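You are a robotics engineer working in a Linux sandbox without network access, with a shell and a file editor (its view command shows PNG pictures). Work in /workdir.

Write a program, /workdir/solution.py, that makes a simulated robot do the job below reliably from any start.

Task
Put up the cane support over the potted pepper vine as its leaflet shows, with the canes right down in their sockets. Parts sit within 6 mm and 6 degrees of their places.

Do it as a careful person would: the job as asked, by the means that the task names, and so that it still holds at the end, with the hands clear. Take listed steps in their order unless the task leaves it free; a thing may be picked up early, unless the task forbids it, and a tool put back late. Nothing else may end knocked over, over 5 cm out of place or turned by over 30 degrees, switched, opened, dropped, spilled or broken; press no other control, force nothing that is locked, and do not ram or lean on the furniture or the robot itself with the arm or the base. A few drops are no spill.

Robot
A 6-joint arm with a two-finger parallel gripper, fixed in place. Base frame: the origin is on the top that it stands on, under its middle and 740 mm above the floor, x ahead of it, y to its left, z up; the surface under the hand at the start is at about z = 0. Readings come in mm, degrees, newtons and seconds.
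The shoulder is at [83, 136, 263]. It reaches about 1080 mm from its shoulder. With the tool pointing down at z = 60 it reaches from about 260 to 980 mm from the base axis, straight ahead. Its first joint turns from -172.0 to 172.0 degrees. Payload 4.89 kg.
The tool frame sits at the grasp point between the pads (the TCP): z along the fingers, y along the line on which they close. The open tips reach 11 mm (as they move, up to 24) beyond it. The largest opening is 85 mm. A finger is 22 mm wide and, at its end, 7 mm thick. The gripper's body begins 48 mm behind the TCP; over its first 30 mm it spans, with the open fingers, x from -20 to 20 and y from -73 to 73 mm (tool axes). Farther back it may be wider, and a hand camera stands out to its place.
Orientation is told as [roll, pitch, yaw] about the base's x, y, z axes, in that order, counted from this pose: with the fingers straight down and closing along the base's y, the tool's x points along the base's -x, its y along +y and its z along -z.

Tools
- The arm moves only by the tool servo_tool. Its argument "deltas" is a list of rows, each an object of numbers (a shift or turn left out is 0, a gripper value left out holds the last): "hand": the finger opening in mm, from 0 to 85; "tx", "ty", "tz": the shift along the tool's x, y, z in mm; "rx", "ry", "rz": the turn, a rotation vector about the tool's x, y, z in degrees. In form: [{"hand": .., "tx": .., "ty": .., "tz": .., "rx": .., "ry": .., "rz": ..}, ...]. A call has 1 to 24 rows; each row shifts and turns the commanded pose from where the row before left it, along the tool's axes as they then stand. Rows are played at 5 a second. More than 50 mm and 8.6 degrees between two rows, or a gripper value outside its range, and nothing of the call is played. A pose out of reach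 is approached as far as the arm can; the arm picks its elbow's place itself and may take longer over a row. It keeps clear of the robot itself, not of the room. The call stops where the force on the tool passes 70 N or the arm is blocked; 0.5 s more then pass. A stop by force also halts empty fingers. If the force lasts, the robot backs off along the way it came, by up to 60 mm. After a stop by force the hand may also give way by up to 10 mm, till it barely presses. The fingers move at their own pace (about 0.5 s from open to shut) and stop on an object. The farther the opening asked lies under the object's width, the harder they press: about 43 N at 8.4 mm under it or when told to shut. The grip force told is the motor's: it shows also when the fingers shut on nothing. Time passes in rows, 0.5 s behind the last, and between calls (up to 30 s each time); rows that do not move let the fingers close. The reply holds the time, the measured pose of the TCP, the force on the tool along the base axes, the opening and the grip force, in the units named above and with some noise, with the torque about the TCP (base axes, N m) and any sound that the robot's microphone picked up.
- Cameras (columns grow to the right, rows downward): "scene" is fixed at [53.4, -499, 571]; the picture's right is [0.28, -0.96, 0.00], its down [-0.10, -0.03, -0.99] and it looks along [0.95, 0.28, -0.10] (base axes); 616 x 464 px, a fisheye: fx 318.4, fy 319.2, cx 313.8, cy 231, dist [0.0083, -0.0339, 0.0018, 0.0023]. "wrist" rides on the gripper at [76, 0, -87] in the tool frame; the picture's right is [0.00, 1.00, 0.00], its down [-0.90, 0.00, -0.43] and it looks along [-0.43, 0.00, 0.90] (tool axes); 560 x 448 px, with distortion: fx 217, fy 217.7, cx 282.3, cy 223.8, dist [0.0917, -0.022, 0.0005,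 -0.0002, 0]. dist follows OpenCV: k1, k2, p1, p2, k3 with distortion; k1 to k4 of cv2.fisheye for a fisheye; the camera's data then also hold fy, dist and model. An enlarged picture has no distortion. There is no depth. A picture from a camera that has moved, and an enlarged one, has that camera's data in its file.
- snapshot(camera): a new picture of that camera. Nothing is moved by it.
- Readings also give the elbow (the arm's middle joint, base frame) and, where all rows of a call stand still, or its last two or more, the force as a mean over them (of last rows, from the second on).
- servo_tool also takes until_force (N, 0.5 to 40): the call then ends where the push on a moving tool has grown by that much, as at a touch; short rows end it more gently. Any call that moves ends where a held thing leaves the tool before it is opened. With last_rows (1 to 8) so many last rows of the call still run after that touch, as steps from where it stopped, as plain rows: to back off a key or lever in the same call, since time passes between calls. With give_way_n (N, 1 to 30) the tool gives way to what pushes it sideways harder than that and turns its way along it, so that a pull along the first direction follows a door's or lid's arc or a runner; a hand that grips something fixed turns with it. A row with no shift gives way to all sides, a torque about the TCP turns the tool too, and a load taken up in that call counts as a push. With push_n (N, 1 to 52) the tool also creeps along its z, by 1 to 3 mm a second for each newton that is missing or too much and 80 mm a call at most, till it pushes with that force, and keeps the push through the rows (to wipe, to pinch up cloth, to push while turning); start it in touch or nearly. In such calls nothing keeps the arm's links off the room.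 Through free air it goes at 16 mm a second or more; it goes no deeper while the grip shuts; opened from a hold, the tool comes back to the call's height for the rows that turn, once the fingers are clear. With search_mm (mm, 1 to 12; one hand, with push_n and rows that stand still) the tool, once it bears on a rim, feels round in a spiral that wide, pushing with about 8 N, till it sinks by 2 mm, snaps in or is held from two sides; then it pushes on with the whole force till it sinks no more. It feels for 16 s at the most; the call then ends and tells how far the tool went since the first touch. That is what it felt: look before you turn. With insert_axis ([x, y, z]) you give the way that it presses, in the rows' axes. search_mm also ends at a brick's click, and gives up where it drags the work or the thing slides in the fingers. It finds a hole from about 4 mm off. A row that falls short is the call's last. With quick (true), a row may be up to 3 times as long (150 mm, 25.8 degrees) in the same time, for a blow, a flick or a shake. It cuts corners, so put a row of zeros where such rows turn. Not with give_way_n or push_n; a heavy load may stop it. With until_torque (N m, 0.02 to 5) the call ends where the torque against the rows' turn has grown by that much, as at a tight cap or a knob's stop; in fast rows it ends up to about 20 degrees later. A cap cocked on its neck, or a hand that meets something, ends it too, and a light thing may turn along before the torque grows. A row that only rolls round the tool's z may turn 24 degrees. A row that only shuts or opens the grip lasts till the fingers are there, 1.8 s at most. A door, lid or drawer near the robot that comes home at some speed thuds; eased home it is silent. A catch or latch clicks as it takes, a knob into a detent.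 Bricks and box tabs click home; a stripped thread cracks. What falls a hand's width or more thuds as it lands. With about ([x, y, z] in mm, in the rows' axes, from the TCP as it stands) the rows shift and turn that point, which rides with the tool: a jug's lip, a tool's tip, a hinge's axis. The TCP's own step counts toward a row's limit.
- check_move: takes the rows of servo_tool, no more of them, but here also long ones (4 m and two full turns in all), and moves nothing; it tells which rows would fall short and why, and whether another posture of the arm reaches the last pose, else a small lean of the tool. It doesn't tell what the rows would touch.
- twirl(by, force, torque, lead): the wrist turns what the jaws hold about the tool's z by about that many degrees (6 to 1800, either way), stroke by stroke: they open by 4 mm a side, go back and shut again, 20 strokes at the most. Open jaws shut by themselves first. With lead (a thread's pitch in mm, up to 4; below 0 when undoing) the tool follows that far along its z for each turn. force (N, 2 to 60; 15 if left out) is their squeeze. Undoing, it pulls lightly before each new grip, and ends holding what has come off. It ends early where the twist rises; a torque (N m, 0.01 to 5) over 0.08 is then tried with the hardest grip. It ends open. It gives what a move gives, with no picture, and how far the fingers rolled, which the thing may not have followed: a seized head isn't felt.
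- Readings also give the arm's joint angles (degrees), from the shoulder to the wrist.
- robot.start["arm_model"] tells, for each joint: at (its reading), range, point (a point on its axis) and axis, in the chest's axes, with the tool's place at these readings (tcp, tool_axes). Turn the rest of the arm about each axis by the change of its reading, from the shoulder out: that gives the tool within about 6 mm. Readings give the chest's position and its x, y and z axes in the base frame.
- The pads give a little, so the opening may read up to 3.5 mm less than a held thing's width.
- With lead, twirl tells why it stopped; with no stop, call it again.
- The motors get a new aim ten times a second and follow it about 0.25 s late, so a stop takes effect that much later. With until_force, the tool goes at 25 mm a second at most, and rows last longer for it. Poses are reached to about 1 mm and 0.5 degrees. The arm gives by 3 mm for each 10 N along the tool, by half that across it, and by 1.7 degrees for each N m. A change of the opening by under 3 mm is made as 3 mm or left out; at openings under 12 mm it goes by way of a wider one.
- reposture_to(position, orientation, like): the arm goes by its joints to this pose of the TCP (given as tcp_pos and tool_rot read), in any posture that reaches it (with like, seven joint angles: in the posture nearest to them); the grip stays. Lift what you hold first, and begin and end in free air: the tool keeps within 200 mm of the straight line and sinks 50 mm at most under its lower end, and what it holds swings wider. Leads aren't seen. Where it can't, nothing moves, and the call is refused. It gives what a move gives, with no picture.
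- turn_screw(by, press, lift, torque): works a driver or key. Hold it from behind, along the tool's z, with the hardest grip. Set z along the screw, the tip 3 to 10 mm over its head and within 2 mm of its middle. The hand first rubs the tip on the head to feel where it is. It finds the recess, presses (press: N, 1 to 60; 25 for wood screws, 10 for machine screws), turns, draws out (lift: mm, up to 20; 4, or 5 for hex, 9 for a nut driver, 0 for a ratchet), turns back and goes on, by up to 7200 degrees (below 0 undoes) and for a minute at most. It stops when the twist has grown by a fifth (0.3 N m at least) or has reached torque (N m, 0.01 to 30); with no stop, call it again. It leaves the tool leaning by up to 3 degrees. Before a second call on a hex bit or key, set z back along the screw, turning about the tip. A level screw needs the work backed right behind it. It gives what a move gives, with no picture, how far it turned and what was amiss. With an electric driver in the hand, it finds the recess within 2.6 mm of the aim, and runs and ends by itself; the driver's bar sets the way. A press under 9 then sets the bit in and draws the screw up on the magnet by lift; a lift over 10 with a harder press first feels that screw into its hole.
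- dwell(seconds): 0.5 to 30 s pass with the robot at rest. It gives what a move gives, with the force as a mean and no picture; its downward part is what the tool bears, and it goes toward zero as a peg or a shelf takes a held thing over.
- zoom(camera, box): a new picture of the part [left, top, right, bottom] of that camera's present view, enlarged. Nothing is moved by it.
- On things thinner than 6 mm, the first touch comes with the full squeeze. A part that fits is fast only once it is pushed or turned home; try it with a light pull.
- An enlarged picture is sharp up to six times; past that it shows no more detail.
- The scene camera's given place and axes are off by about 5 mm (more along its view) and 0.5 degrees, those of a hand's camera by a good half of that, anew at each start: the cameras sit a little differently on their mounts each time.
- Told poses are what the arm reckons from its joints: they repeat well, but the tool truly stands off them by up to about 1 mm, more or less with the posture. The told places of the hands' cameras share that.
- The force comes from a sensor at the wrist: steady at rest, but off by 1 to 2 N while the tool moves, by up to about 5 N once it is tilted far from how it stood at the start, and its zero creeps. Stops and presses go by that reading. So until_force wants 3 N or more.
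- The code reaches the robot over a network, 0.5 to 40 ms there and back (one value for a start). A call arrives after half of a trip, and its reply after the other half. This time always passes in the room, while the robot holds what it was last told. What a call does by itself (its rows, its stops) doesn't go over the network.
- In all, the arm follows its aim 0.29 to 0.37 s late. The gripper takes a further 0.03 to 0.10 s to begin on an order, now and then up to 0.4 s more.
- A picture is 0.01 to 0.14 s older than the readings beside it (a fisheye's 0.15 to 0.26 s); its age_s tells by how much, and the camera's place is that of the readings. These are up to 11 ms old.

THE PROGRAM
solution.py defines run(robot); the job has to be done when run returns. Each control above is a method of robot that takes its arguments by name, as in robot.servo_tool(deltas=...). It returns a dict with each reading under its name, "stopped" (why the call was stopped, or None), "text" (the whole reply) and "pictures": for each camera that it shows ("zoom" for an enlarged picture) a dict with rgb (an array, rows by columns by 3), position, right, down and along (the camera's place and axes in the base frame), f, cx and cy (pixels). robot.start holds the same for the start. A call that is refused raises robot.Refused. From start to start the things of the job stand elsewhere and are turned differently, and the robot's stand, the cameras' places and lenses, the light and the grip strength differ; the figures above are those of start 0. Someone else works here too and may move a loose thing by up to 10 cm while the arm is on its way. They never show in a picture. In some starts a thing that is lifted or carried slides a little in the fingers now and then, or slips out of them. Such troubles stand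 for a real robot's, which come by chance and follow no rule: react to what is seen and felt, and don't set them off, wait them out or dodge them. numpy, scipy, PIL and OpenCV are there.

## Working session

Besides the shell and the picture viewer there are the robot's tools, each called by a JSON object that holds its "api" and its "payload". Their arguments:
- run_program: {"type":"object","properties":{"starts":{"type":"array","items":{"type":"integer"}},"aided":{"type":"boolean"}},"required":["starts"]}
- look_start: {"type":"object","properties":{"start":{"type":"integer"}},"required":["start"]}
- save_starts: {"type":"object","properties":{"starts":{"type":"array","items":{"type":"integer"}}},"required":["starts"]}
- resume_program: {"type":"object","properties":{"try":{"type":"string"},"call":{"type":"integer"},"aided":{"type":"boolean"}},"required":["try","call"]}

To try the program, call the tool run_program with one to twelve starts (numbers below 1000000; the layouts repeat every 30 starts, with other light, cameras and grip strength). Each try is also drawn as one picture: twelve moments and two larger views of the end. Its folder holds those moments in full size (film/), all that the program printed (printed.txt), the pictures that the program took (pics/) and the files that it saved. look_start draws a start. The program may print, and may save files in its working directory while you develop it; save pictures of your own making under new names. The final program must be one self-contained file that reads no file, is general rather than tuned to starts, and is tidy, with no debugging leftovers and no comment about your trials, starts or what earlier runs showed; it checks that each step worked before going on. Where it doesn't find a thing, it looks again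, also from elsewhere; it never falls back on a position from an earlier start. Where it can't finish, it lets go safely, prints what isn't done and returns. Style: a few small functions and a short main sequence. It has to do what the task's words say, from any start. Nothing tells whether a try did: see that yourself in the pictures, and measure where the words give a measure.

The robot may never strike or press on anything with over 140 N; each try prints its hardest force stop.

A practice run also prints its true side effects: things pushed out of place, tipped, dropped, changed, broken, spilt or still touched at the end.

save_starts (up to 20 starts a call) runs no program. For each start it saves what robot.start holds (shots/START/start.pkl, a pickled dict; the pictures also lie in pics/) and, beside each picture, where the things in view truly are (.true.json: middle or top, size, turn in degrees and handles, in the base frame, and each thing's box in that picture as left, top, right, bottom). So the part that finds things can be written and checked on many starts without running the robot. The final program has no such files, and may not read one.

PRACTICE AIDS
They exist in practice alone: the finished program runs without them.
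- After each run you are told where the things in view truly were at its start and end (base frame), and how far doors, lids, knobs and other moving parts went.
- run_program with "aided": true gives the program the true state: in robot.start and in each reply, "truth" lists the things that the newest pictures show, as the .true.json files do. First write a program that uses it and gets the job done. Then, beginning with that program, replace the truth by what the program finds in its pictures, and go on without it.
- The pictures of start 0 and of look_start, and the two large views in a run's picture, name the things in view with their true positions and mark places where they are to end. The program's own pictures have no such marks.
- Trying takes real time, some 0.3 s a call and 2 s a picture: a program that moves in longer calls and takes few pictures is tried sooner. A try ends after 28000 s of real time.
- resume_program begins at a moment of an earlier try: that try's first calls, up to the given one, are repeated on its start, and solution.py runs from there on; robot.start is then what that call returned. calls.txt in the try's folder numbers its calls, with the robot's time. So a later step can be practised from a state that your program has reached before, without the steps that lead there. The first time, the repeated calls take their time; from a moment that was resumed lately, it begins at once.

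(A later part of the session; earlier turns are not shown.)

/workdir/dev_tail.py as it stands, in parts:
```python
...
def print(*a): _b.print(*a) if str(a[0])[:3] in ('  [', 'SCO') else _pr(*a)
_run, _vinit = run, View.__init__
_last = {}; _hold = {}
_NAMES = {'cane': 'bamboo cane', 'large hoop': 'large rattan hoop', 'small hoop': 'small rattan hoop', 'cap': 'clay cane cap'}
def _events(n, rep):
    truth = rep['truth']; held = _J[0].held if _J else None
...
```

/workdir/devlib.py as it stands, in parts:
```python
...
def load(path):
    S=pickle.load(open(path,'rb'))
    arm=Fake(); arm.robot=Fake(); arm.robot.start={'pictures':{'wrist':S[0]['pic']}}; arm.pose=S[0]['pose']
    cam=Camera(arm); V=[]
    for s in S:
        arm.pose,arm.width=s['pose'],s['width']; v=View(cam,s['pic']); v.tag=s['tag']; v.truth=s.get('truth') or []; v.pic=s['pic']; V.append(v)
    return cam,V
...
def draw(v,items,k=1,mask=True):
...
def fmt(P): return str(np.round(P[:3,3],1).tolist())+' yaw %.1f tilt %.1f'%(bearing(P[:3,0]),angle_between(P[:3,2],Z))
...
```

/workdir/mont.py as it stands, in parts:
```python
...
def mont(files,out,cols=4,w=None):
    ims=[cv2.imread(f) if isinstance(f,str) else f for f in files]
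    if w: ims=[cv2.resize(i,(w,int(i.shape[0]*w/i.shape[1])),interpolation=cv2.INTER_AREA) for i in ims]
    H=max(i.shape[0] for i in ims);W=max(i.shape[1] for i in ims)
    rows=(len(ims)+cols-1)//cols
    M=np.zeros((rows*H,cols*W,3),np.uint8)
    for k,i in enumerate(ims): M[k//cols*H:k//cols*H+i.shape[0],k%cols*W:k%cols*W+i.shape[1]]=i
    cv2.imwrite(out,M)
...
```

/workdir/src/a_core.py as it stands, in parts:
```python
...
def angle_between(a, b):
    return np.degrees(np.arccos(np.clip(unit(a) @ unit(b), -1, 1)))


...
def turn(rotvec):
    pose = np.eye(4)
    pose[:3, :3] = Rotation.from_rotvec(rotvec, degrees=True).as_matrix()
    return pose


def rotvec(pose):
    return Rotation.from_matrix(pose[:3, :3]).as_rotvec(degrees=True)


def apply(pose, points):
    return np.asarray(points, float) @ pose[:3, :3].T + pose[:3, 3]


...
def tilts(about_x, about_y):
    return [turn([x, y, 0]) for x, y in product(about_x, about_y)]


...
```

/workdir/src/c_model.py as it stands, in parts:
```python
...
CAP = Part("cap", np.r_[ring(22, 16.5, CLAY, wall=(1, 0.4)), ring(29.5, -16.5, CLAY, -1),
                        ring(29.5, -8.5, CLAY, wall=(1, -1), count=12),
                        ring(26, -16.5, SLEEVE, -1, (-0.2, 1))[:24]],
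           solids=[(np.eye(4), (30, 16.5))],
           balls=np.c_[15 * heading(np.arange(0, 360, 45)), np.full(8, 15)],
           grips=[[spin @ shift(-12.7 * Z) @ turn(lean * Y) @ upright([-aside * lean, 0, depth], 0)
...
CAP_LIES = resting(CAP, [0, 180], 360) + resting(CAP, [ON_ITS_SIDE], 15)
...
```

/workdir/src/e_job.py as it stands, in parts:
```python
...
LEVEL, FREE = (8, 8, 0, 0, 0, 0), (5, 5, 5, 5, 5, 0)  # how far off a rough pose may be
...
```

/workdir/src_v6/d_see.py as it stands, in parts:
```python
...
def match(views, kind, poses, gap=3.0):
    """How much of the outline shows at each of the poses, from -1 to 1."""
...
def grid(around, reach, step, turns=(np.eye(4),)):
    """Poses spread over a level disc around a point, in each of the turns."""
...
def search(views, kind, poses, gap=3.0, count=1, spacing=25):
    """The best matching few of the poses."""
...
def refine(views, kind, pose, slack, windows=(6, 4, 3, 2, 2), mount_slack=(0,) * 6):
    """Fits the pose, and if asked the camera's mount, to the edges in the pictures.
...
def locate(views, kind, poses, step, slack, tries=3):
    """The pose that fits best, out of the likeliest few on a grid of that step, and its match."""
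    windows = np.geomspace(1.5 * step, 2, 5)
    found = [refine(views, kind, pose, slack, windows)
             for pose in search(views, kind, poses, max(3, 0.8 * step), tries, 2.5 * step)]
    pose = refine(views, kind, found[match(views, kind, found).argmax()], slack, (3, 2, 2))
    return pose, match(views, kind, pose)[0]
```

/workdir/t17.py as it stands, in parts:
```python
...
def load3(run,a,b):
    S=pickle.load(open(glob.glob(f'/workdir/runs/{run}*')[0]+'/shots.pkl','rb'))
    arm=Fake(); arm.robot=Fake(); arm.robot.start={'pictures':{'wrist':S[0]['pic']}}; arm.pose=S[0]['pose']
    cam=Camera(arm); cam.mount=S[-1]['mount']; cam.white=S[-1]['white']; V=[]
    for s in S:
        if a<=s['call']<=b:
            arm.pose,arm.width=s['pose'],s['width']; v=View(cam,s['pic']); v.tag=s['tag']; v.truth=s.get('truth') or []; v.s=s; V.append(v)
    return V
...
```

```bash
cd /workdir; cat dev_tail.py; echo ------; cat exp10.py; echo ------; cat t17.py; echo -----; cat t40.py; echo -----; cat sv2.py; echo ----; cat devlib.py; echo; cat ed.py
```

```text
# ======================= development hooks
import pickle as _pk, traceback as _tb, sys as _sys
_S = []; _L = []; _C = []; _SP = []
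import builtins as _b
def _pr(*a): _b.print('  [%d]' % _SP[0].n, *a)
def print(*a): _b.print(*a) if str(a[0])[:3] in ('  [', 'SCO') else _pr(*a)
_run, _vinit = run, View.__init__
_last = {}; _hold = {}
_NAMES = {'cane': 'bamboo cane', 'large hoop': 'large rattan hoop', 'small hoop': 'small rattan hoop', 'cap': 'clay cane cap'}
def _events(n, rep):
    truth = rep['truth']; held = _J[0].held if _J else None
    _L.append((n, rep['t'], rep['tcp_pos'], rep['tool_rot'], rep['width'], rep['ft_force'], truth, held and held.kind.name))
    if held:
        tool = shift(rep['tcp_pos']) @ turn(Rotation.from_euler('xyz', rep['tool_rot'], degrees=True).as_rotvec(degrees=True)) @ DOWN
        c = [(apply(inv(tool), t['centre']), t) for t in truth if t['name'] == _NAMES[held.kind.name]]
        if c:
            p, t = min(c, key=lambda x: np.linalg.norm(x[0] - held.pose[:3, 3]))
            q = _hold.setdefault('p', p if np.linalg.norm(p - held.pose[:3, 3]) < 9 and 'hoop' in held.kind.name else held.pose[:3, 3])
            if np.linalg.norm(p - q) > 4.5 and rep['width'] < held.kind.openings[1] + 4: print('  [%d] INHAND' % n, held.kind.name, q.round(0), '->', p.round(0), 'z', t['centre'][2], 'tilt', t['tilt'], 'w', rep['width']); _hold['p'] = p
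    else: _hold.clear()
    for t in truth:
        if 'bamboo' in t['name']: continue
        c = np.array(t['centre']); o = _last.get(t['name'])
        h = held and _NAMES[held.kind.name] == t['name']
        if o is not None and np.linalg.norm(c - o[0]) > 5 and not h and not o[2]: print('  [%d] EVENT' % n, t['name'], o[0], '->', c, 'yaw', o[1], t['yaw'], 'tilt', t['tilt'])
        _last[t['name']] = (c, t['yaw'], bool(h))
def _score(truth):
    pot = [t for t in truth if t['name'] == 'pepper vine pot']
    if not pot: return print('SCORE no pot')
    c = np.array(pot[0]['centre']); out = []; ok = 0
    for t in truth:
        d = np.array(t['centre']) - c; r = np.hypot(*d[:2]); z = t['centre'][2]
        want = {'bamboo cane': (37.5, 142, 12), 'large rattan hoop': (0, 131, 0), 'small rattan hoop': (0, 190, 0), 'clay cane cap': (0, 244, 0)}.get(t['name'])
        if want:
            good = np.hypot(r - want[0], z - want[1]) < 5 and abs(t['tilt'] - want[2]) <= 5; ok += good
            if not good or 'hoop' in t['name']: out.append('%s r%.0f z%.0f t%.0f' % (t['name'][:6], r, z, t['tilt']))
    print('SCORE', ok, out)
class _Spy:
    def __init__(s, r): s._r = r; s.start = r.start; s.Refused = r.Refused; s.truth = None; s.n = 0
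    def __getattr__(s, k):
        f = getattr(s._r, k)
        def g(**kw):
            rep = f(**kw); s.n += 1
            if 'truth' in rep:
                s.truth = rep['truth']
                for t in s.truth:
                    if 'cap' not in t['name'] and t['tilt'] > 90: t['tilt'] = 180 - t['tilt']
            if 'truth' in rep and 't' in rep: _events(s.n, rep)
            st = rep.get('stopped') or rep.get('out of reach, approached as far as the arm can')
            if st and not ('until_force' in kw and 'as much as was asked' in str(st)): _pr('STOP', str(st)[:70], rep['tcp_pos'], rep['width'])
            if k == 'check_move' and 'would fall short' in rep: _pr('CHECK', str(rep['would fall short'])[-130:]) if len(_C) < 2 else 0; _C.append(1)
            return rep
        return g
def _init(self, camera, picture):
    _vinit(self, camera, picture)
    fr = _sys._getframe(2); tag = fr.f_code.co_name
    if tag.startswith('<'): tag = fr.f_back.f_code.co_name
    j = _J[0]
    _S.append(dict(tag=tag, pic=picture, pose=camera.arm.pose.copy(), width=camera.arm.width, truth=camera.arm.robot.truth, call=camera.arm.robot.n,
                   mount=camera.mount.copy(), white=camera.white, held=None if not j.held else (j.held.kind.name, j.held.pose.copy()),
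                   things=[(t.kind.name, t.pose.copy()) for t in j.things], fitted=[(STEPS[k][0].name, STEPS[k][1]) for k in j.fitted], grasp=j.grasp))
View.__init__ = _init
_J = []; _jinit = Job.__init__
def _ji(self, robot): _J.append(self); _jinit(self, robot)
Job.__init__ = _ji
_ig = Job.inspect_grip
def _tr(name, near):
    c = [t for t in _SP[0].truth or [] if t['name'] == _NAMES[name]]
    return min(c, key=lambda t: np.linalg.norm(t['centre'] - near)) if c else None
def _ig2(self, views):
    _ig(self, views); p = self.arm.pose @ self.held.pose; t = _tr(self.held.kind.name, p[:3, 3])
    if t:
        e = (p[:3, 3] - t['centre']) @ self.arm.pose[:3, :3]; dt = angle_between(p[:3, 2], Z) - t['tilt']
        if np.linalg.norm(e) > 4.5 or abs(dt) > 3: _pr('GRIPFIT', self.held.kind.name, 'err', e.round(0), 'tilt err %.0f' % dt)
_R = []; Job.inspect_grip = _ig2
def run(robot):
    np.set_printoptions(precision=1, suppress=True)
    spy = _Spy(robot); _SP.append(spy)
    try: _run(spy)
    except Trouble as e: print('  [%d] TROUBLE' % spy.n, e)
    except Exception: print(_tb.format_exc()[-600:])
    if spy.truth: _score(spy.truth)
    _S.insert(0, dict(tag='start', pic=robot.start['pictures']['wrist'], pose=Arm(robot).pose, width=85, truth=robot.start.get('truth'), call=0))
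    _pk.dump(_S, open('shots.pkl', 'wb')); _pk.dump(_L, open('log.pkl', 'wb')); _pk.dump(_R, open('rev.pkl', 'wb'))
------

# tip the cap onto its side (and in every other start on, upside down); then let the program recover it
import time as _time
ATTEMPTS = 6; _rng = np.random.default_rng(); _run0 = _run; _T0 = _time.time()
def _cap(job):
    c = [t for t in _SP[0].truth if 'cap' in t['name']]; return c and (c[0]['centre'], c[0]['tilt'])
def _spoil(job):
    arm = job.arm; job.fetch(CAP); spot = job.home[:3, 3] * [1, 1, 0]
    tools = [shift(spot + 120 * Z) @ s @ turn(_rng.uniform(68, 92) * Y) @ inv(job.held.pose) for s in spins(360, 15)]
    tool = job.approach([[way_down(t, 50 * Z) for t in tools]], 79, CLEAR); arm.move(tool); job.let_go()
_sv = Job.survey; _done = []
def _fit(self, step):
    if not _done:
        _done.append(1); _spoil(self); raise Trouble('tipped')
    if len(_done) == 1 and FLIP:
        _done.append(1); part = self.find(CAP); _pr('lies', _cap(self))
        if 60 < angle_between(part.pose[:3, 2], Z) < 150:
            g = CAP.grips; CAP.grips = g[3:4]
            try: self.pick(part, 60)
            finally: CAP.grips = g
            self.home = shift([*self.home[:2, 3], 16.5]) @ DOWN; self.put_back(); raise Trouble('flipped')
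    self.fetch(CAP); self.inspect_grip(self.camera.look()); self.put_back(); self.fitted.append(5)
FLIP = False
Job.fit = _fit; Job.review = lambda self: None; Job.to_do = lambda self: [] if 5 in self.fitted else [5]
_ex = Job.examine
def _ex2(self, part):
    old = part.pose; _ex(self, part); c = _cap(self)
    if c: _pr('EXAM true z', c[0][2], 'tilt', c[1], 'rough', (old[:3, 3] - c[0]).round(0), 'err', (part.pose[:3, 3] - c[0]).round(1), 'tilt %.0f' % angle_between(part.pose[:3, 2], Z))
Job.examine = _ex2; _score = lambda t: _pr('END', _cap(None))
_ev = _events
def _events(n, rep):
    global print
    p, print = print, lambda *a: p(*a) if 'INHAND' in a[0] or 'cap' not in a[1] else None
    _ev(n, rep); print = p
------
from devlib import *
np.set_printoptions(precision=1,suppress=True,linewidth=170)
def load3(run,a,b):
    S=pickle.load(open(glob.glob(f'/workdir/runs/{run}*')[0]+'/shots.pkl','rb'))
    arm=Fake(); arm.robot=Fake(); arm.robot.start={'pictures':{'wrist':S[0]['pic']}}; arm.pose=S[0]['pose']
    cam=Camera(arm); cam.mount=S[-1]['mount']; cam.white=S[-1]['white']; V=[]
    for s in S:
        if a<=s['call']<=b:
            arm.pose,arm.width=s['pose'],s['width']; v=View(cam,s['pic']); v.tag=s['tag']; v.truth=s.get('truth') or []; v.s=s; V.append(v)
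    return V
if __name__=='__main__':
  print(len(CAUGHT))
  for run,a,b,kind in (('046',260,271,SMALL),('045',0,0,None),('039_start215',148,161,LARGE),('039_start215',148,161,SMALL),('039_start215',190,204,SMALL)):
    if not kind: continue
    V=load3(run,a,b); pot=V[0].s['things'][0][1]; t0=time.time()
    print('near',locate(V,kind,pot@STEPS[3+(kind is SMALL)][1]@ASKEW,3,FREE)[1])
    p,sc=locate(V,kind,pot@CAUGHT,7,FREE,8); print(run,len(V),kind.name,fmt(p),sc,'%.0fs'%(time.time()-t0),[(t['centre'],t['tilt']) for t in V[0].truth if 'rattan' in t['name']])
-----
from t17 import *
from itertools import groupby
runs=sys.argv[1:]
for run in runs:
    V=load3(run,0,9999)
    groups=[]; 
    for v in V:
        z='dist' not in v.s['pic']
        if v.tag=='look_round' and v.s['call']>45:
            if groups and groups[-1][0]==z and v.s['call']-groups[-1][1][-1].s['call']<7: groups[-1][1].append(v)
            else: groups.append((z,[v]))
    for z,G in groups:
        t=[t for v in G for t in v.truth if 'cap' in t['name']]
        if not t or not z: continue
        t=t[0]; c=np.array(t['centre']); out=[]
        for s in (0,107,180):
            p,sc=locate(G,CAP,grid(c*[1,1,0]+[5,-6,0],20,4,resting(CAP,[s],15 if s==107 else 360)),4,FREE)
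            out.append('%d: %.2f t%.0f e%.1f'%(s,sc,angle_between(p[:3,2],Z),np.linalg.norm(p[:3,3]-c)))
        print(run,len(G),'true',t['tilt'],' | '.join(out))
-----
# like sv.py, but loads only the asked pictures (by call number range)
from devlib import *
S=pickle.load(open(glob.glob(f'/workdir/runs/{sys.argv[1]}*')[0]+'/shots.pkl','rb'))
a,b=int(sys.argv[2]),int(sys.argv[3]); w=int(sys.argv[4]) if len(sys.argv)>4 else 500
ims=[]
for i,s in enumerate(S):
    if a<=s['call']<=b:
        im=s['pic']['rgb'][...,::-1].copy(); im=cv2.resize(im,(560,448)); cv2.putText(im,f'{i} {s["tag"]} c{s["call"]}',(5,18),0,.6,(0,255,255),2); ims.append(im)
mont(ims,'pics/m1.png',min(len(ims),1500//w),w)
----
import pickle,glob,time,importlib,sys
exec(''.join(open(f).read() for f in sorted(glob.glob('/workdir/src/*.py'))))
from mont import mont
class Fake: pass
def load(path):
    S=pickle.load(open(path,'rb'))
    arm=Fake(); arm.robot=Fake(); arm.robot.start={'pictures':{'wrist':S[0]['pic']}}; arm.pose=S[0]['pose']
    cam=Camera(arm); V=[]
    for s in S:
        arm.pose,arm.width=s['pose'],s['width']; v=View(cam,s['pic']); v.tag=s['tag']; v.truth=s.get('truth') or []; v.pic=s['pic']; V.append(v)
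    return cam,V
def tru(V,name):
    out={}
    for v in V:
        for t in v.truth:
            if name in t['name']: out[tuple(np.round(np.array(t['centre'])/8))]=t
    return list(out.values())
def draw(v,items,k=1,mask=True):
    im=np.nan_to_num(v.rgb)[...,::-1].copy()
    if mask: im[v.hidden>0]=im[v.hidden>0]*.7+[50,0,0]
    im=cv2.resize(np.clip(im,0,255).astype(np.uint8),None,fx=k,fy=k,interpolation=cv2.INTER_CUBIC)
    for kind,pose in items:
        if kind.outline is None: continue
        p,o,sh=v.silhouette(kind.outline,pose[None])
        for u,w in (v.pixels(p[0][sh[0]])+.5)*k-.5:
            if abs(u)+abs(w)<5000: cv2.circle(im,(int(round(u)),int(round(w))),1,(255,255,0),-1)
    return im
def fmt(P): return str(np.round(P[:3,3],1).tolist())+' yaw %.1f tilt %.1f'%(bearing(P[:3,0]),angle_between(P[:3,2],Z))
KINDS={k.name:k for k in (POT,CANE,LARGE,SMALL,CAP,HOLDER,LEAFLET,*RESTS.values())}
def load2(run):
    """views with the mounts and white that the program ended with"""
    path=glob.glob(f'/workdir/runs/{run}*')[0]+'/shots.pkl'
    S=pickle.load(open(path,'rb'))
    arm=Fake(); arm.robot=Fake(); arm.robot.start={'pictures':{'wrist':S[0]['pic']}}; arm.pose=S[0]['pose']
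    cam=Camera(arm); cam.mount0=cam.mount; cam.mount=S[-1]['mount']; cam.white=S[-1]['white']; V=[]
    for s in S:
        arm.pose,arm.width=s['pose'],s['width']; v=View(cam,s['pic']); v.tag=s['tag']; v.truth=s.get('truth') or []; v.s=s; V.append(v)
    return cam,V
def beliefs(v):
    s=v.s; it=[(KINDS[n],p) for n,p in s.get('things',[]) if n in KINDS]
    if s.get('held'): it.append((KINDS[s['held'][0]],s['pose']@s['held'][1]))
    if it: it+=[(KINDS[n],it[0][1]@p) for n,p in s.get('fitted',[])]
    return it

m,d,j,b,a='src/c_model.py','src/d_see.py','src/e_job.py','src/b_arm.py','src/a_core.py'
def sub(f,x,y):
    s=open(f).read(); assert s.count(x)==1,(f,x,s.count(x)); open(f,'w').write(s.replace(x,y))
def span(f,x,y,new):
    """replace from the start of x up to (not including) y"""
    s=open(f).read(); assert s.count(x)==1,(f,x,s.count(x)); i=s.index(x); k=s.index(y,i+len(x)) if y else len(s); open(f,'w').write(s[:i]+new+s[k:])
```

```bash
cd /workdir; cat runs/068_start336/printed.txt; python3 - <<'E'
import pickle
S=pickle.load(open('runs/068_start336/shots.pkl','rb'))
for i,s in enumerate(S): print(i,s['tag'],s['call'],'dist' in s['pic'], s['pose'][:3,3].round(0))
E
```

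```text
  [20] EVENT pepper vine pot [ 507. -165.   84.] -> [ 475. -118.   84.] yaw -49.0 -49.0 tilt 0
  [30] Trouble: the pictures of the pot don't agree.
  [63] EXAM true z 17.0 tilt 0 rough [-1. -1. -0.] err [7.1 0.3 3.6] tilt 33
  [77] INHAND cap [-2.  0.  6.] -> [-4.  0. 14.] z 75.0 tilt 1 w 54.2
  [85] Trouble: tipped.
  [105] EXAM true z 17.0 tilt 180 rough [-6. -7. -0.] err [-0.9 -0.5 -0.2] tilt 180
  [154] EXAM true z 26.0 tilt 106 rough [  4. -12. -10.] err [-0.5 -0.5  0.1] tilt 106
  [198] EXAM true z 17.0 tilt 0 rough [-1. -2. -0.] err [11.5 -5.4 10.7] tilt 36
  [220] Trouble: the fingers missed the cap.
  [240] EXAM true z 17.0 tilt 0 rough [-1. -1. -0.] err [12.4 -4.1 13.4] tilt 34
  [254] Trouble: the fingers missed the cap.
  [274] EXAM true z 17.0 tilt 0 rough [-1. -2. -0.] err [12.7 -5.1 13.4] tilt 34
  [288] Trouble: the fingers missed the cap.
  [308] EXAM true z 17.0 tilt 0 rough [-1. -1. -0.] err [13.2 -3.2 12.7] tilt 34
  [322] Trouble: the fingers missed the cap.
  [323] Not in place: cap.
  [323] END ([243.0, -155.0, 17.0], 0)
0 start 0 True [478. 192. 353.]
1 look_round 5 True [398. 230. 451.]
2 look_round 10 True [ 506. -164.  450.]
3 look_round 14 True [ 506. -164.  450.]
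4 look_round 18 True [ 506. -164.  450.]
5 look_round 22 False [ 507. -166.  215.]
6 look_round 26 False [ 508. -166.  215.]
7 look_round 30 False [ 508. -166.  215.]
8 look_round 35 True [ 399. -230.  450.]
9 look_round 39 True [ 474. -118.  450.]
10 look_round 43 True [ 474. -118.  450.]
11 look_round 47 True [ 473. -118.  450.]
12 look_round 51 False [ 475. -119.  215.]
13 look_round 55 False [ 475. -119.  215.]
14 look_round 59 False [ 476. -119.  215.]
15 look_round 63 False [ 383. -254.  198.]
16 get_ready 68 True [ 326. -238.  340.]
17 get_ready 71 True [ 326. -238.   95.]
18 look_round 92 True [ 474. -118.  449.]
19 look_round 96 True [ 474. -118.  449.]
20 look_round 100 True [ 475. -118.  451.]
21 look_round 105 False [ 396. -284.  199.]
22 get_ready 111 True [ 360. -289.  339.]
23 get_ready 114 True [ 361. -289.   90.]
24 put_back 122 True [ 323. -266.   96.]
25 look_round 138 True [ 476. -119.  450.]
26 look_round 142 True [ 474. -117.  451.]
27 look_round 146 True [ 473. -117.  449.]
28 look_round 150 False [ 427. -259.  198.]
29 look_round 154 False [ 562. -314.  198.]
30 get_ready 159 True [ 446. -296.  340.]
31 get_ready 162 True [ 444. -297.   93.]
32 put_back 170 True [ 480. -316.   98.]
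33 look_round 185 True [ 474. -119.  449.]
34 look_round 189 True [ 474. -119.  450.]
35 look_round 193 True [ 475. -119.  449.]
36 look_round 198 False [ 326. -182.  198.]
37 get_ready 203 True [ 294. -182.  340.]
38 get_ready 206 True [ 292. -184.   90.]
39 get_ready 211 True [ 295. -185.  340.]
40 get_ready 214 True [ 293. -183.   90.]
41 look_round 227 True [ 475. -119.  450.]
42 look_round 231 True [ 475. -118.  449.]
43 look_round 235 True [ 475. -118.  450.]
44 look_round 240 False [ 325. -182.  198.]
45 get_ready 245 True [ 276. -164.  339.]
46 get_ready 248 True [ 274. -166.  105.]
47 look_round 261 True [ 475. -117.  450.]
48 look_round 265 True [ 474. -118.  450.]
49 look_round 269 True [ 475. -118.  450.]
50 look_round 274 False [ 325. -180.  197.]
51 get_ready 279 True [ 277. -165.  340.]
52 get_ready 282 True [ 276. -164.  106.]
53 look_round 295 True [ 474. -118.  450.]
54 look_round 299 True [ 474. -118.  450.]
55 look_round 303 True [ 475. -118.  450.]
56 look_round 308 False [ 326. -178.  198.]
57 get_ready 313 True [ 279. -157.  340.]
58 get_ready 316 True [ 276. -154.  105.]
```

```bash
cd /workdir; cat > t46.py <<'E'
from t17 import *
V=load3('068_start336',0,9999)
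ims=[]
for i in (15,36,44):
    v=V[i]; t=[t for t in v.truth if 'cap' in t['name']][0]; c=np.array(t['centre'])
    rough,=search([v],CAP,grid(c*[1,1,0],24,2,CAP_LIES))
    p0=refine([v],CAP,rough,LEVEL)
    leans = [turn(rotvec(rough)) @ lean for lean in tilts(*[range(-24, 25, 8)] * 2)]
    poses = np.concatenate([grid(rough[:3, 3] + z * Z, 16, 4, leans) for z in range(-16, 17, 4)])
    p,sc=locate([v],CAP,poses,4,FREE)
    print(c,fmt(rough),match([v],CAP,rough),match([v],CAP,p0),fmt(p),sc, [match([v],CAP,q,1.5) for q in (p0,p)])
    ims+= [draw(v,[(CAP,p0)]),draw(v,[(CAP,p)])]
mont(ims,'pics/m1.png',2,560)
E
python3 t46.py
```

```text
[ 300. -241.   17.] [302.0, -241.0, 16.5] yaw 0.0 tilt 0.0 [0.9] [0.8] [312.2, -242.9, 28.8] yaw 0.2 tilt 33.9 0.9377575383405201 [array([0.8]), array([0.9])]
[ 244. -157.   17.] [244.0, -159.0, 16.5] yaw 0.0 tilt 0.0 [0.9] [0.8] [255.8, -162.7, 28.4] yaw 6.1 tilt 35.9 0.895663669234828 [array([0.8]), array([0.8])]
[ 244. -158.   17.] [244.0, -160.0, 16.5] yaw 0.0 tilt 0.0 [0.9] [0.8] [256.5, -162.1, 30.6] yaw 3.3 tilt 33.9 0.9344994549949964 [array([0.8]), array([0.8])]
```

View /workdir/pics/m1.png

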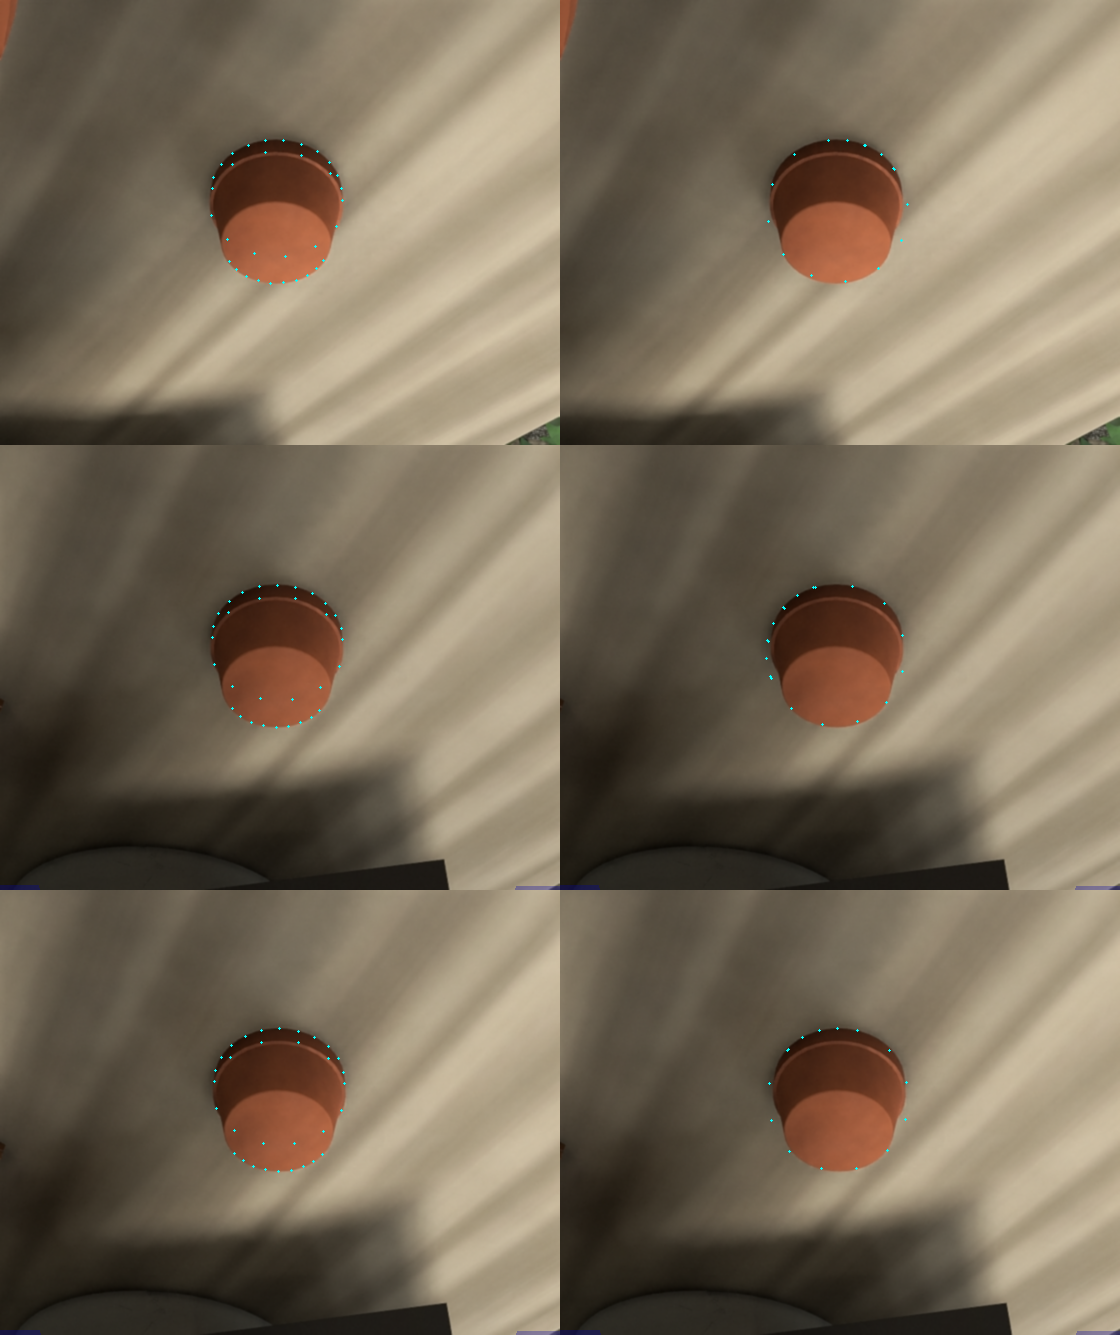

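```bash
cd /workdir; cat > t47.py <<'E'
from t17 import *
runs=sys.argv[1:]
for run in runs:
    V=load3(run,0,9999)
    groups=[]
    for v in V:
        z='dist' not in v.s['pic']
        if v.tag=='look_round' and v.s['call']>30:
            if groups and groups[-1][0]==z and v.s['call']-groups[-1][1][-1].s['call']<7: groups[-1][1].append(v)
            else: groups.append((z,[v]))
    for z,G in groups:
        t=[t for v in G for t in v.truth if 'cap' in t['name']]
        if not t or not z: continue
        t=t[0]; c=np.array(t['centre'])
        if np.linalg.norm(apply(G[0].tool,200*Z)-c)>30: continue
        for H in [G]+([G[:1]] if len(G)>1 else []):
            rough,=search(H,CAP,grid(c*[1,1,0]+[3,-4,0],24,2,CAP_LIES))
            p0=refine(H,CAP,rough,(3,3,1,2,2,0)); s0=match(H,CAP,p0)[0]
            leans = [turn(rotvec(rough)) @ lean for lean in tilts(*[range(-24, 25, 8)] * 2)]
            poses = np.concatenate([grid(rough[:3, 3] + z * Z, 16, 4, leans) for z in range(-16, 17, 4)])
            p,sc=locate(H,CAP,poses,4,FREE)
            print(run[:3],run[-3:],len(H),'true',c[2],t['tilt'],'| rest %.2f t%.0f e%.1f | free %.2f t%.0f e%.1f'%(s0,angle_between(p0[:3,2],Z),np.linalg.norm(p0[:3,3]-c),sc,angle_between(p[:3,2],Z),np.linalg.norm(p[:3,3]-c)),flush=True)
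E
nproc; ls -d runs/06[678]* | xargs -n1 basename | xargs -P 4 -n 1 python3 t47.py | sort
```

```text
2
066 300 1 true 17.0 0 | rest 0.90 t0 e1.1 | free 0.97 t35 e16.2
066 300 1 true 17.0 180 | rest 0.80 t179 e0.2 | free 0.80 t179 e1.1
066 300 3 true 17.0 0 | rest 0.88 t1 e0.9 | free 0.88 t1 e0.9
066 300 3 true 17.0 180 | rest 0.78 t180 e0.4 | free 0.78 t180 e0.4
066 301 1 true 17.0 0 | rest 0.88 t0 e0.3 | free 0.89 t35 e6.4
066 301 1 true 17.0 0 | rest 0.88 t0 e0.4 | free 0.88 t35 e6.4
066 301 1 true 17.0 0 | rest 0.88 t0 e0.4 | free 0.96 t35 e19.4
066 301 1 true 17.0 0 | rest 0.88 t0 e0.5 | free 0.89 t3 e0.7
066 301 2 true 17.0 0 | rest 0.88 t0 e0.5 | free 0.88 t0 e0.5
066 301 2 true 17.0 0 | rest 0.88 t0 e0.5 | free 0.88 t0 e0.5
066 301 2 true 17.0 0 | rest 0.88 t0 e0.6 | free 0.88 t0 e0.7
066 301 2 true 17.0 0 | rest 0.88 t0 e0.7 | free 0.88 t0 e0.8
066 303 1 true 17.0 0 | rest 0.87 t0 e0.4 | free 0.90 t33 e21.0
066 303 1 true 17.0 0 | rest 0.87 t0 e0.7 | free 0.97 t35 e15.1
066 303 1 true 17.0 0 | rest 0.88 t0 e0.4 | free 0.97 t35 e7.3
066 303 1 true 17.0 0 | rest 0.88 t0 e0.6 | free 0.96 t35 e17.8
066 303 3 true 17.0 0 | rest 0.66 t0 e0.2 | free 0.66 t0 e0.2
066 303 3 true 17.0 0 | rest 0.87 t0 e0.4 | free 0.87 t0 e0.4
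066 303 3 true 17.0 0 | rest 0.87 t0 e0.6 | free 0.87 t0 e0.6
066 303 3 true 17.0 0 | rest 0.88 t0 e0.4 | free 0.88 t0 e0.4
066 306 1 true 17.0 0 | rest 0.64 t102 e15.1 | free 0.56 t80 e7.6
066 306 1 true 17.0 0 | rest 0.85 t0 e0.5 | free 0.97 t33 e20.7
066 306 1 true 17.0 0 | rest 0.85 t0 e0.9 | free 0.95 t33 e17.9
066 306 1 true 17.0 0 | rest 0.86 t1 e0.8 | free 0.97 t32 e21.7
066 306 1 true 17.0 0 | rest 1.00 t2 e0.6 | free 1.00 t15 e3.1
066 306 3 true 17.0 0 | rest 1.00 t0 e1.8 | free 1.00 t1 e3.2
066 306 4 true 17.0 0 | rest 0.87 t1 e0.9 | free 0.87 t3 e1.4
066 306 4 true 17.0 0 | rest 0.95 t1 e1.0 | free 0.95 t3 e1.4
066 306 4 true 17.0 0 | rest 0.95 t1 e1.2 | free 0.96 t4 e2.1
066 309 1 true 17.0 0 | rest 0.83 t0 e1.4 | free 0.91 t34 e19.1
066 309 1 true 17.0 0 | rest 0.87 t0 e1.3 | free 0.95 t35 e19.7
066 309 3 true 17.0 0 | rest 0.93 t1 e1.2 | free 0.93 t2 e1.4
066 309 3 true 17.0 0 | rest 0.94 t0 e1.4 | free 0.95 t2 e1.7
066 311 1 true 17.0 0 | rest 0.86 t0 e0.9 | free 0.94 t34 e18.1
066 311 1 true 17.0 0 | rest 0.86 t1 e1.0 | free 1.00 t34 e20.9
066 311 1 true 17.0 0 | rest 0.87 t0 e0.1 | free 0.94 t33 e17.6
066 311 1 true 17.0 0 | rest 0.87 t1 e0.3 | free 0.95 t37 e19.7
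066 311 3 true 17.0 0 | rest 0.84 t0 e1.4 | free 0.84 t0 e1.4
066 311 3 true 17.0 0 | rest 0.85 t0 e0.6 | free 0.85 t0 e0.6
066 311 3 true 17.0 0 | rest 0.88 t1 e0.5 | free 0.88 t1 e0.5
066 311 3 true 17.0 0 | rest 0.88 t1 e1.0 | free 0.88 t1 e1.0
067 330 1 true 17.0 0 | rest 0.86 t1 e0.4 | free 0.95 t34 e19.9
067 330 1 true 17.0 0 | rest 0.89 t1 e0.6 | free 0.99 t39 e18.0
067 330 1 true 17.0 180 | rest 0.77 t180 e1.2 | free 0.79 t180 e1.2
067 330 1 true 26.0 106 | rest 0.87 t106 e0.8 | free 0.88 t106 e2.1
067 330 3 true 17.0 0 | rest 0.87 t0 e0.3 | free 0.87 t0 e0.3
067 330 3 true 17.0 0 | rest 0.88 t0 e0.3 | free 0.88 t1 e0.3
067 330 3 true 26.0 106 | rest 0.69 t106 e1.1 | free 0.69 t106 e1.0
067 330 6 true 17.0 180 | rest 0.61 t180 e0.7 | free 0.61 t180 e0.7
067 331 1 true 17.0 180 | rest 0.58 t0 e9.5 | free 0.78 t29 e19.0
067 331 1 true 17.0 180 | rest 0.62 t179 e0.3 | free 0.61 t179 e1.9
067 331 1 true 17.0 180 | rest 0.69 t180 e0.4 | free 0.72 t179 e1.0
067 331 1 true 17.0 180 | rest 0.72 t179 e0.3 | free 0.73 t179 e0.7
067 331 2 true 17.0 180 | rest 0.54 t180 e0.3 | free 0.54 t180 e0.3
067 331 2 true 17.0 180 | rest 0.55 t180 e0.4 | free 0.56 t180 e0.4
067 331 2 true 17.0 180 | rest 0.58 t180 e0.4 | free 0.58 t180 e0.3
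067 331 4 true 17.0 180 | rest 0.55 t180 e0.5 | free 0.55 t180 e0.5
067 333 1 true 17.0 0 | rest 0.86 t0 e1.2 | free 0.94 t34 e6.0
067 333 1 true 17.0 0 | rest 0.89 t1 e0.5 | free 0.88 t34 e6.0
067 333 3 true 17.0 0 | rest 0.87 t0 e1.2 | free 0.87 t1 e1.2
067 333 3 true 17.0 0 | rest 0.87 t0 e1.3 | free 0.87 t1 e1.3
067 336 1 true 17.0 0 | rest 0.84 t0 e0.8 | free 1.00 t38 e17.3
067 336 1 true 17.0 0 | rest 0.89 t1 e0.4 | free 1.00 t31 e23.1
067 336 1 true 17.0 180 | rest 0.80 t180 e1.0 | free 0.80 t179 e1.1
067 336 1 true 26.0 106 | rest 0.86 t106 e1.4 | free 0.85 t106 e2.4
067 336 3 true 17.0 0 | rest 0.87 t0 e0.8 | free 0.87 t2 e0.8
067 336 3 true 26.0 106 | rest 0.73 t106 e0.9 | free 0.73 t106 e0.9
067 336 4 true 17.0 0 | rest 0.95 t1 e0.8 | free 0.95 t2 e0.8
067 336 4 true 17.0 180 | rest 0.82 t180 e0.5 | free 0.82 t180 e0.5
067 339 1 true 17.0 0 | rest 0.86 t0 e1.3 | free 1.00 t34 e12.5
067 339 1 true 17.0 0 | rest 0.89 t0 e0.9 | free 0.95 t36 e20.7
067 339 1 true 17.0 180 | rest 0.83 t180 e1.0 | free 0.83 t179 e1.0
067 339 1 true 26.0 106 | rest 0.86 t106 e1.6 | free 0.86 t106 e1.0
067 339 2 true 17.0 0 | rest 0.88 t1 e1.3 | free 0.88 t1 e1.4
067 339 2 true 26.0 106 | rest 0.65 t106 e1.0 | free 0.67 t113 e4.5
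067 339 3 true 17.0 0 | rest 0.95 t1 e1.6 | free 0.96 t4 e2.4
067 339 4 true 17.0 180 | rest 0.82 t179 e1.2 | free 0.82 t179 e1.2
068 331 1 true 17.0 0 | rest 0.87 t1 e0.9 | free 1.00 t33 e14.4
068 331 1 true 17.0 0 | rest 0.88 t0 e0.7 | free 0.94 t33 e17.1
068 331 1 true 17.0 180 | rest 0.82 t180 e1.0 | free 0.82 t180 e0.8
068 331 1 true 26.0 106 | rest 0.88 t106 e1.3 | free 0.87 t106 e0.9
068 331 2 true 17.0 0 | rest 0.88 t0 e0.7 | free 0.88 t0 e0.7
068 331 2 true 17.0 180 | rest 0.75 t180 e0.6 | free 0.75 t180 e0.7
068 331 2 true 26.0 106 | rest 0.76 t105 e1.0 | free 0.76 t105 e1.0
068 331 3 true 17.0 0 | rest 0.88 t0 e0.7 | free 0.88 t1 e0.7
068 336 1 true 17.0 0 | rest 0.83 t0 e0.9 | free 0.90 t36 e17.9
068 336 1 true 17.0 0 | rest 0.84 t0 e1.1 | free 0.95 t36 e16.5
068 336 1 true 17.0 0 | rest 0.84 t0 e1.3 | free 0.94 t34 e17.4
068 336 1 true 17.0 0 | rest 0.84 t0 e1.5 | free 0.93 t34 e18.7
068 336 1 true 17.0 180 | rest 0.81 t180 e1.6 | free 0.81 t180 e1.1
068 336 1 true 26.0 106 | rest 0.87 t106 e1.4 | free 0.87 t106 e1.0
068 336 2 true 26.0 106 | rest 0.70 t106 e0.7 | free 0.70 t106 e0.7
068 337 1 true 17.0 0 | rest 0.86 t1 e0.3 | free 0.95 t33 e19.7
068 337 1 true 17.0 0 | rest 0.87 t0 e0.8 | free 0.97 t35 e19.2
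068 337 1 true 17.0 180 | rest 0.85 t179 e0.5 | free 0.85 t179 e1.3
068 337 1 true 17.0 180 | rest 0.85 t179 e0.7 | free 0.85 t179 e1.7
068 337 1 true 26.0 106 | rest 0.87 t106 e1.6 | free 0.87 t106 e0.8
068 337 2 true 17.0 0 | rest 0.88 t0 e0.4 | free 0.89 t1 e0.5
068 337 2 true 17.0 180 | rest 0.83 t179 e0.4 | free 0.83 t179 e0.4
068 337 2 true 17.0 180 | rest 0.83 t179 e0.5 | free 0.83 t179 e0.5
068 337 2 true 26.0 106 | rest 0.71 t106 e0.7 | free 0.71 t106 e0.7
068 337 3 true 17.0 0 | rest 0.85 t0 e0.5 | free 0.85 t0 e0.6
068 341 1 true 17.0 0 | rest 0.86 t0 e0.4 | free 0.96 t34 e20.1
068 341 1 true 17.0 0 | rest 0.90 t0 e0.3 | free 1.00 t34 e21.0
068 341 1 true 17.0 180 | rest 0.69 t180 e1.2 | free 0.69 t180 e1.1
068 341 1 true 26.0 106 | rest 0.87 t107 e0.3 | free 0.86 t106 e1.1
068 341 2 true 17.0 0 | rest 0.88 t0 e1.3 | free 0.88 t0 e1.3
068 341 3 true 17.0 0 | rest 0.88 t0 e0.7 | free 0.88 t1 e0.7
068 341 3 true 17.0 180 | rest 0.70 t180 e1.1 | free 0.70 t180 e1.1
068 341 3 true 26.0 106 | rest 0.71 t106 e0.8 | free 0.70 t106 e0.8
068 344 1 true 17.0 0 | rest 0.85 t0 e0.2 | free 0.95 t36 e18.6
068 344 1 true 17.0 0 | rest 0.86 t0 e0.5 | free 0.94 t33 e20.1
068 344 1 true 17.0 0 | rest 0.87 t1 e0.8 | free 1.00 t34 e20.0
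068 344 1 true 17.0 180 | rest 0.82 t180 e1.0 | free 0.82 t180 e0.7
068 344 1 true 26.0 106 | rest 0.84 t106 e1.0 | free 0.84 t106 e1.1
068 344 2 true 17.0 0 | rest 0.85 t0 e0.8 | free 0.85 t1 e0.8
068 344 2 true 17.0 0 | rest 0.86 t1 e0.9 | free 0.86 t2 e1.0
068 344 2 true 17.0 0 | rest 0.87 t1 e0.9 | free 0.87 t1 e1.0
068 344 2 true 17.0 180 | rest 0.81 t180 e0.2 | free 0.82 t180 e0.2
068 344 2 true 26.0 106 | rest 0.69 t106 e1.3 | free 0.69 t106 e1.3
068 358 1 true 17.0 0 | rest 0.83 t0 e0.8 | free 0.98 t33 e19.2
068 358 2 true 17.0 0 | rest 0.84 t0 e0.7 | free 0.84 t1 e0.7
```

```bash
cd /workdir; grep -h EVENT runs/0[3-6]*/printed.txt | sed -E 's/^ *\[([0-9]+)\] EVENT ([a-z ]+) \[.*/\2/' | sort | uniq -c; grep -H "EVENT clay\|EVENT .*holder" runs/0[2-6]*/printed.txt | cut -c1-170 | head -40
```

```text
      3 cane holder
      6 clay cane cap
     30 pepper vine pot
      1 small hoop rest
      6 small rattan hoop
runs/036_start151/printed.txt:  [233] EVENT clay cane cap [378. -74.  17.] -> [ 391. -123.   17.] yaw -138.0 -140.0 tilt 0
runs/036_start151/printed.txt:  [234] EVENT clay cane cap [ 391. -123.   17.] -> [ 402. -162.   17.] yaw -140.0 -144.0 tilt 0
runs/038_start202/printed.txt:  [263] EVENT clay cane cap [ 688. -338.   17.] -> [ 735. -307.   17.] yaw 104.0 99.0 tilt 0
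runs/038_start202/printed.txt:  [264] EVENT clay cane cap [ 735. -307.   17.] -> [ 740. -303.   17.] yaw 99.0 100.0 tilt 0
runs/039_start208/printed.txt:  [273] EVENT clay cane cap [ 698. -455.   17.] -> [ 729. -499.   17.] yaw 40.0 43.0 tilt 0
runs/039_start208/printed.txt:  [274] EVENT clay cane cap [ 729. -499.   17.] -> [ 745. -521.   17.] yaw 43.0 42.0 tilt 0
runs/060_start276/printed.txt:  [264] EVENT cane holder [304.  50.  23.] -> [282.  86.  23.] yaw -63.0 -84.0 tilt 0
runs/067_start336/printed.txt:  [64] EVENT cane holder [305.  49.  23.] -> [313.  49.  23.] yaw -63.0 -62.0 tilt 0
runs/067_start336/printed.txt:  [92] EVENT cane holder [315.  49.  23.] -> [319.  42.  23.] yaw -62.0 -57.0 tilt 0
```

```bash
cd /workdir; cat runs/067_start336/printed.txt | head -20; cat lg.py; ls runs/067_start336 runs/067_start336/film; sed -n 55,70p runs/067_start336/calls.txt | cut -c1-200; grep -H "holder" runs/068*/printed.txt
```

```text
  [46] EXAM true z 17.0 tilt 0 rough [-1. -2. -0.] err [-1.  -0.  -0.5] tilt 0
  [64] EVENT cane holder [305.  49.  23.] -> [313.  49.  23.] yaw -63.0 -62.0 tilt 0
  [68] Trouble: tipped.
  [92] EVENT cane holder [315.  49.  23.] -> [319.  42.  23.] yaw -62.0 -57.0 tilt 0
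  [94] EXAM true z 17.0 tilt 180 rough [-7. -6. -0.] err [-0.2 -0.5 -0.2] tilt 180
  [94] lies ([312.0, -286.0, 17.0], 180)
  [104] EXAM true z 17.0 tilt 180 rough [-0. -1. -0.] err [-0.2 -0.4 -0.1] tilt 180
  [157] EXAM true z 26.0 tilt 106 rough [ -5.  -6. -10.] err [-0.6  0.1  0.7] tilt 106
  [212] EXAM true z 17.0 tilt 0 rough [ 0. -1. -0.] err [-0.2 -0.5 -0.5] tilt 0
  [239] The cane support is up.
  [239] END ([417.0, -338.0, 17.0], 0)
import pickle,glob,sys,numpy as np
from scipy.spatial.transform import Rotation as R
L=pickle.load(open(glob.glob(f'runs/{sys.argv[1]}*')[0]+'/log.pkl','rb'))
name=sys.argv[2]; a,b=int(sys.argv[3]),int(sys.argv[4])
D=np.diag([-1,1,-1])
for n,t,p,r,w,f,tr,h in L:
    if a<=n<=b:
        M=R.from_euler('xyz',r,degrees=True).as_matrix()@D
        c=[x for x in tr if name in x['name'] and 'rest' not in x['name'] and 'holder' not in x['name']]
        c=sorted(c,key=lambda x:np.linalg.norm(np.array(x['centre'])-p))[:1]
        print(n,t,np.round(p).astype(int),'lean %.0f'%np.degrees(np.arccos(-M[2,2])),'w',w,'F',np.round(f,1),[(np.round((np.array(x['centre'])-p)@M,1).tolist(),x['centre'][2],x['tilt']) for x in c])
runs/067_start336:
calls.txt
film
film.png
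log.pkl
pics
printed.txt
rev.pkl
shots.pkl
solution.py

runs/067_start336/film:
00_0s.png
01_23s.png
02_61s.png
03_78s.png
04_99s.png
05_119s.png
06_164s.png
07_195s.png
08_232s.png
09_273s.png
10_348s.png
11_403s.png
55 86.4 s servo_tool
56 89.1 s servo_tool
57 90.1 s servo_tool
58 91.1 s dwell
59 92.0 s servo_tool
60 93.6 s servo_tool
61 94.0 s check_move
62 99.4 s servo_tool
63 103.9 s servo_tool
64 105.5 s servo_tool
65 106.6 s servo_tool
66 108.0 s servo_tool
67 109.9 s servo_tool
68 110.9 s servo_tool
69 111.9 s dwell
70 112.8 s servo_tool
```

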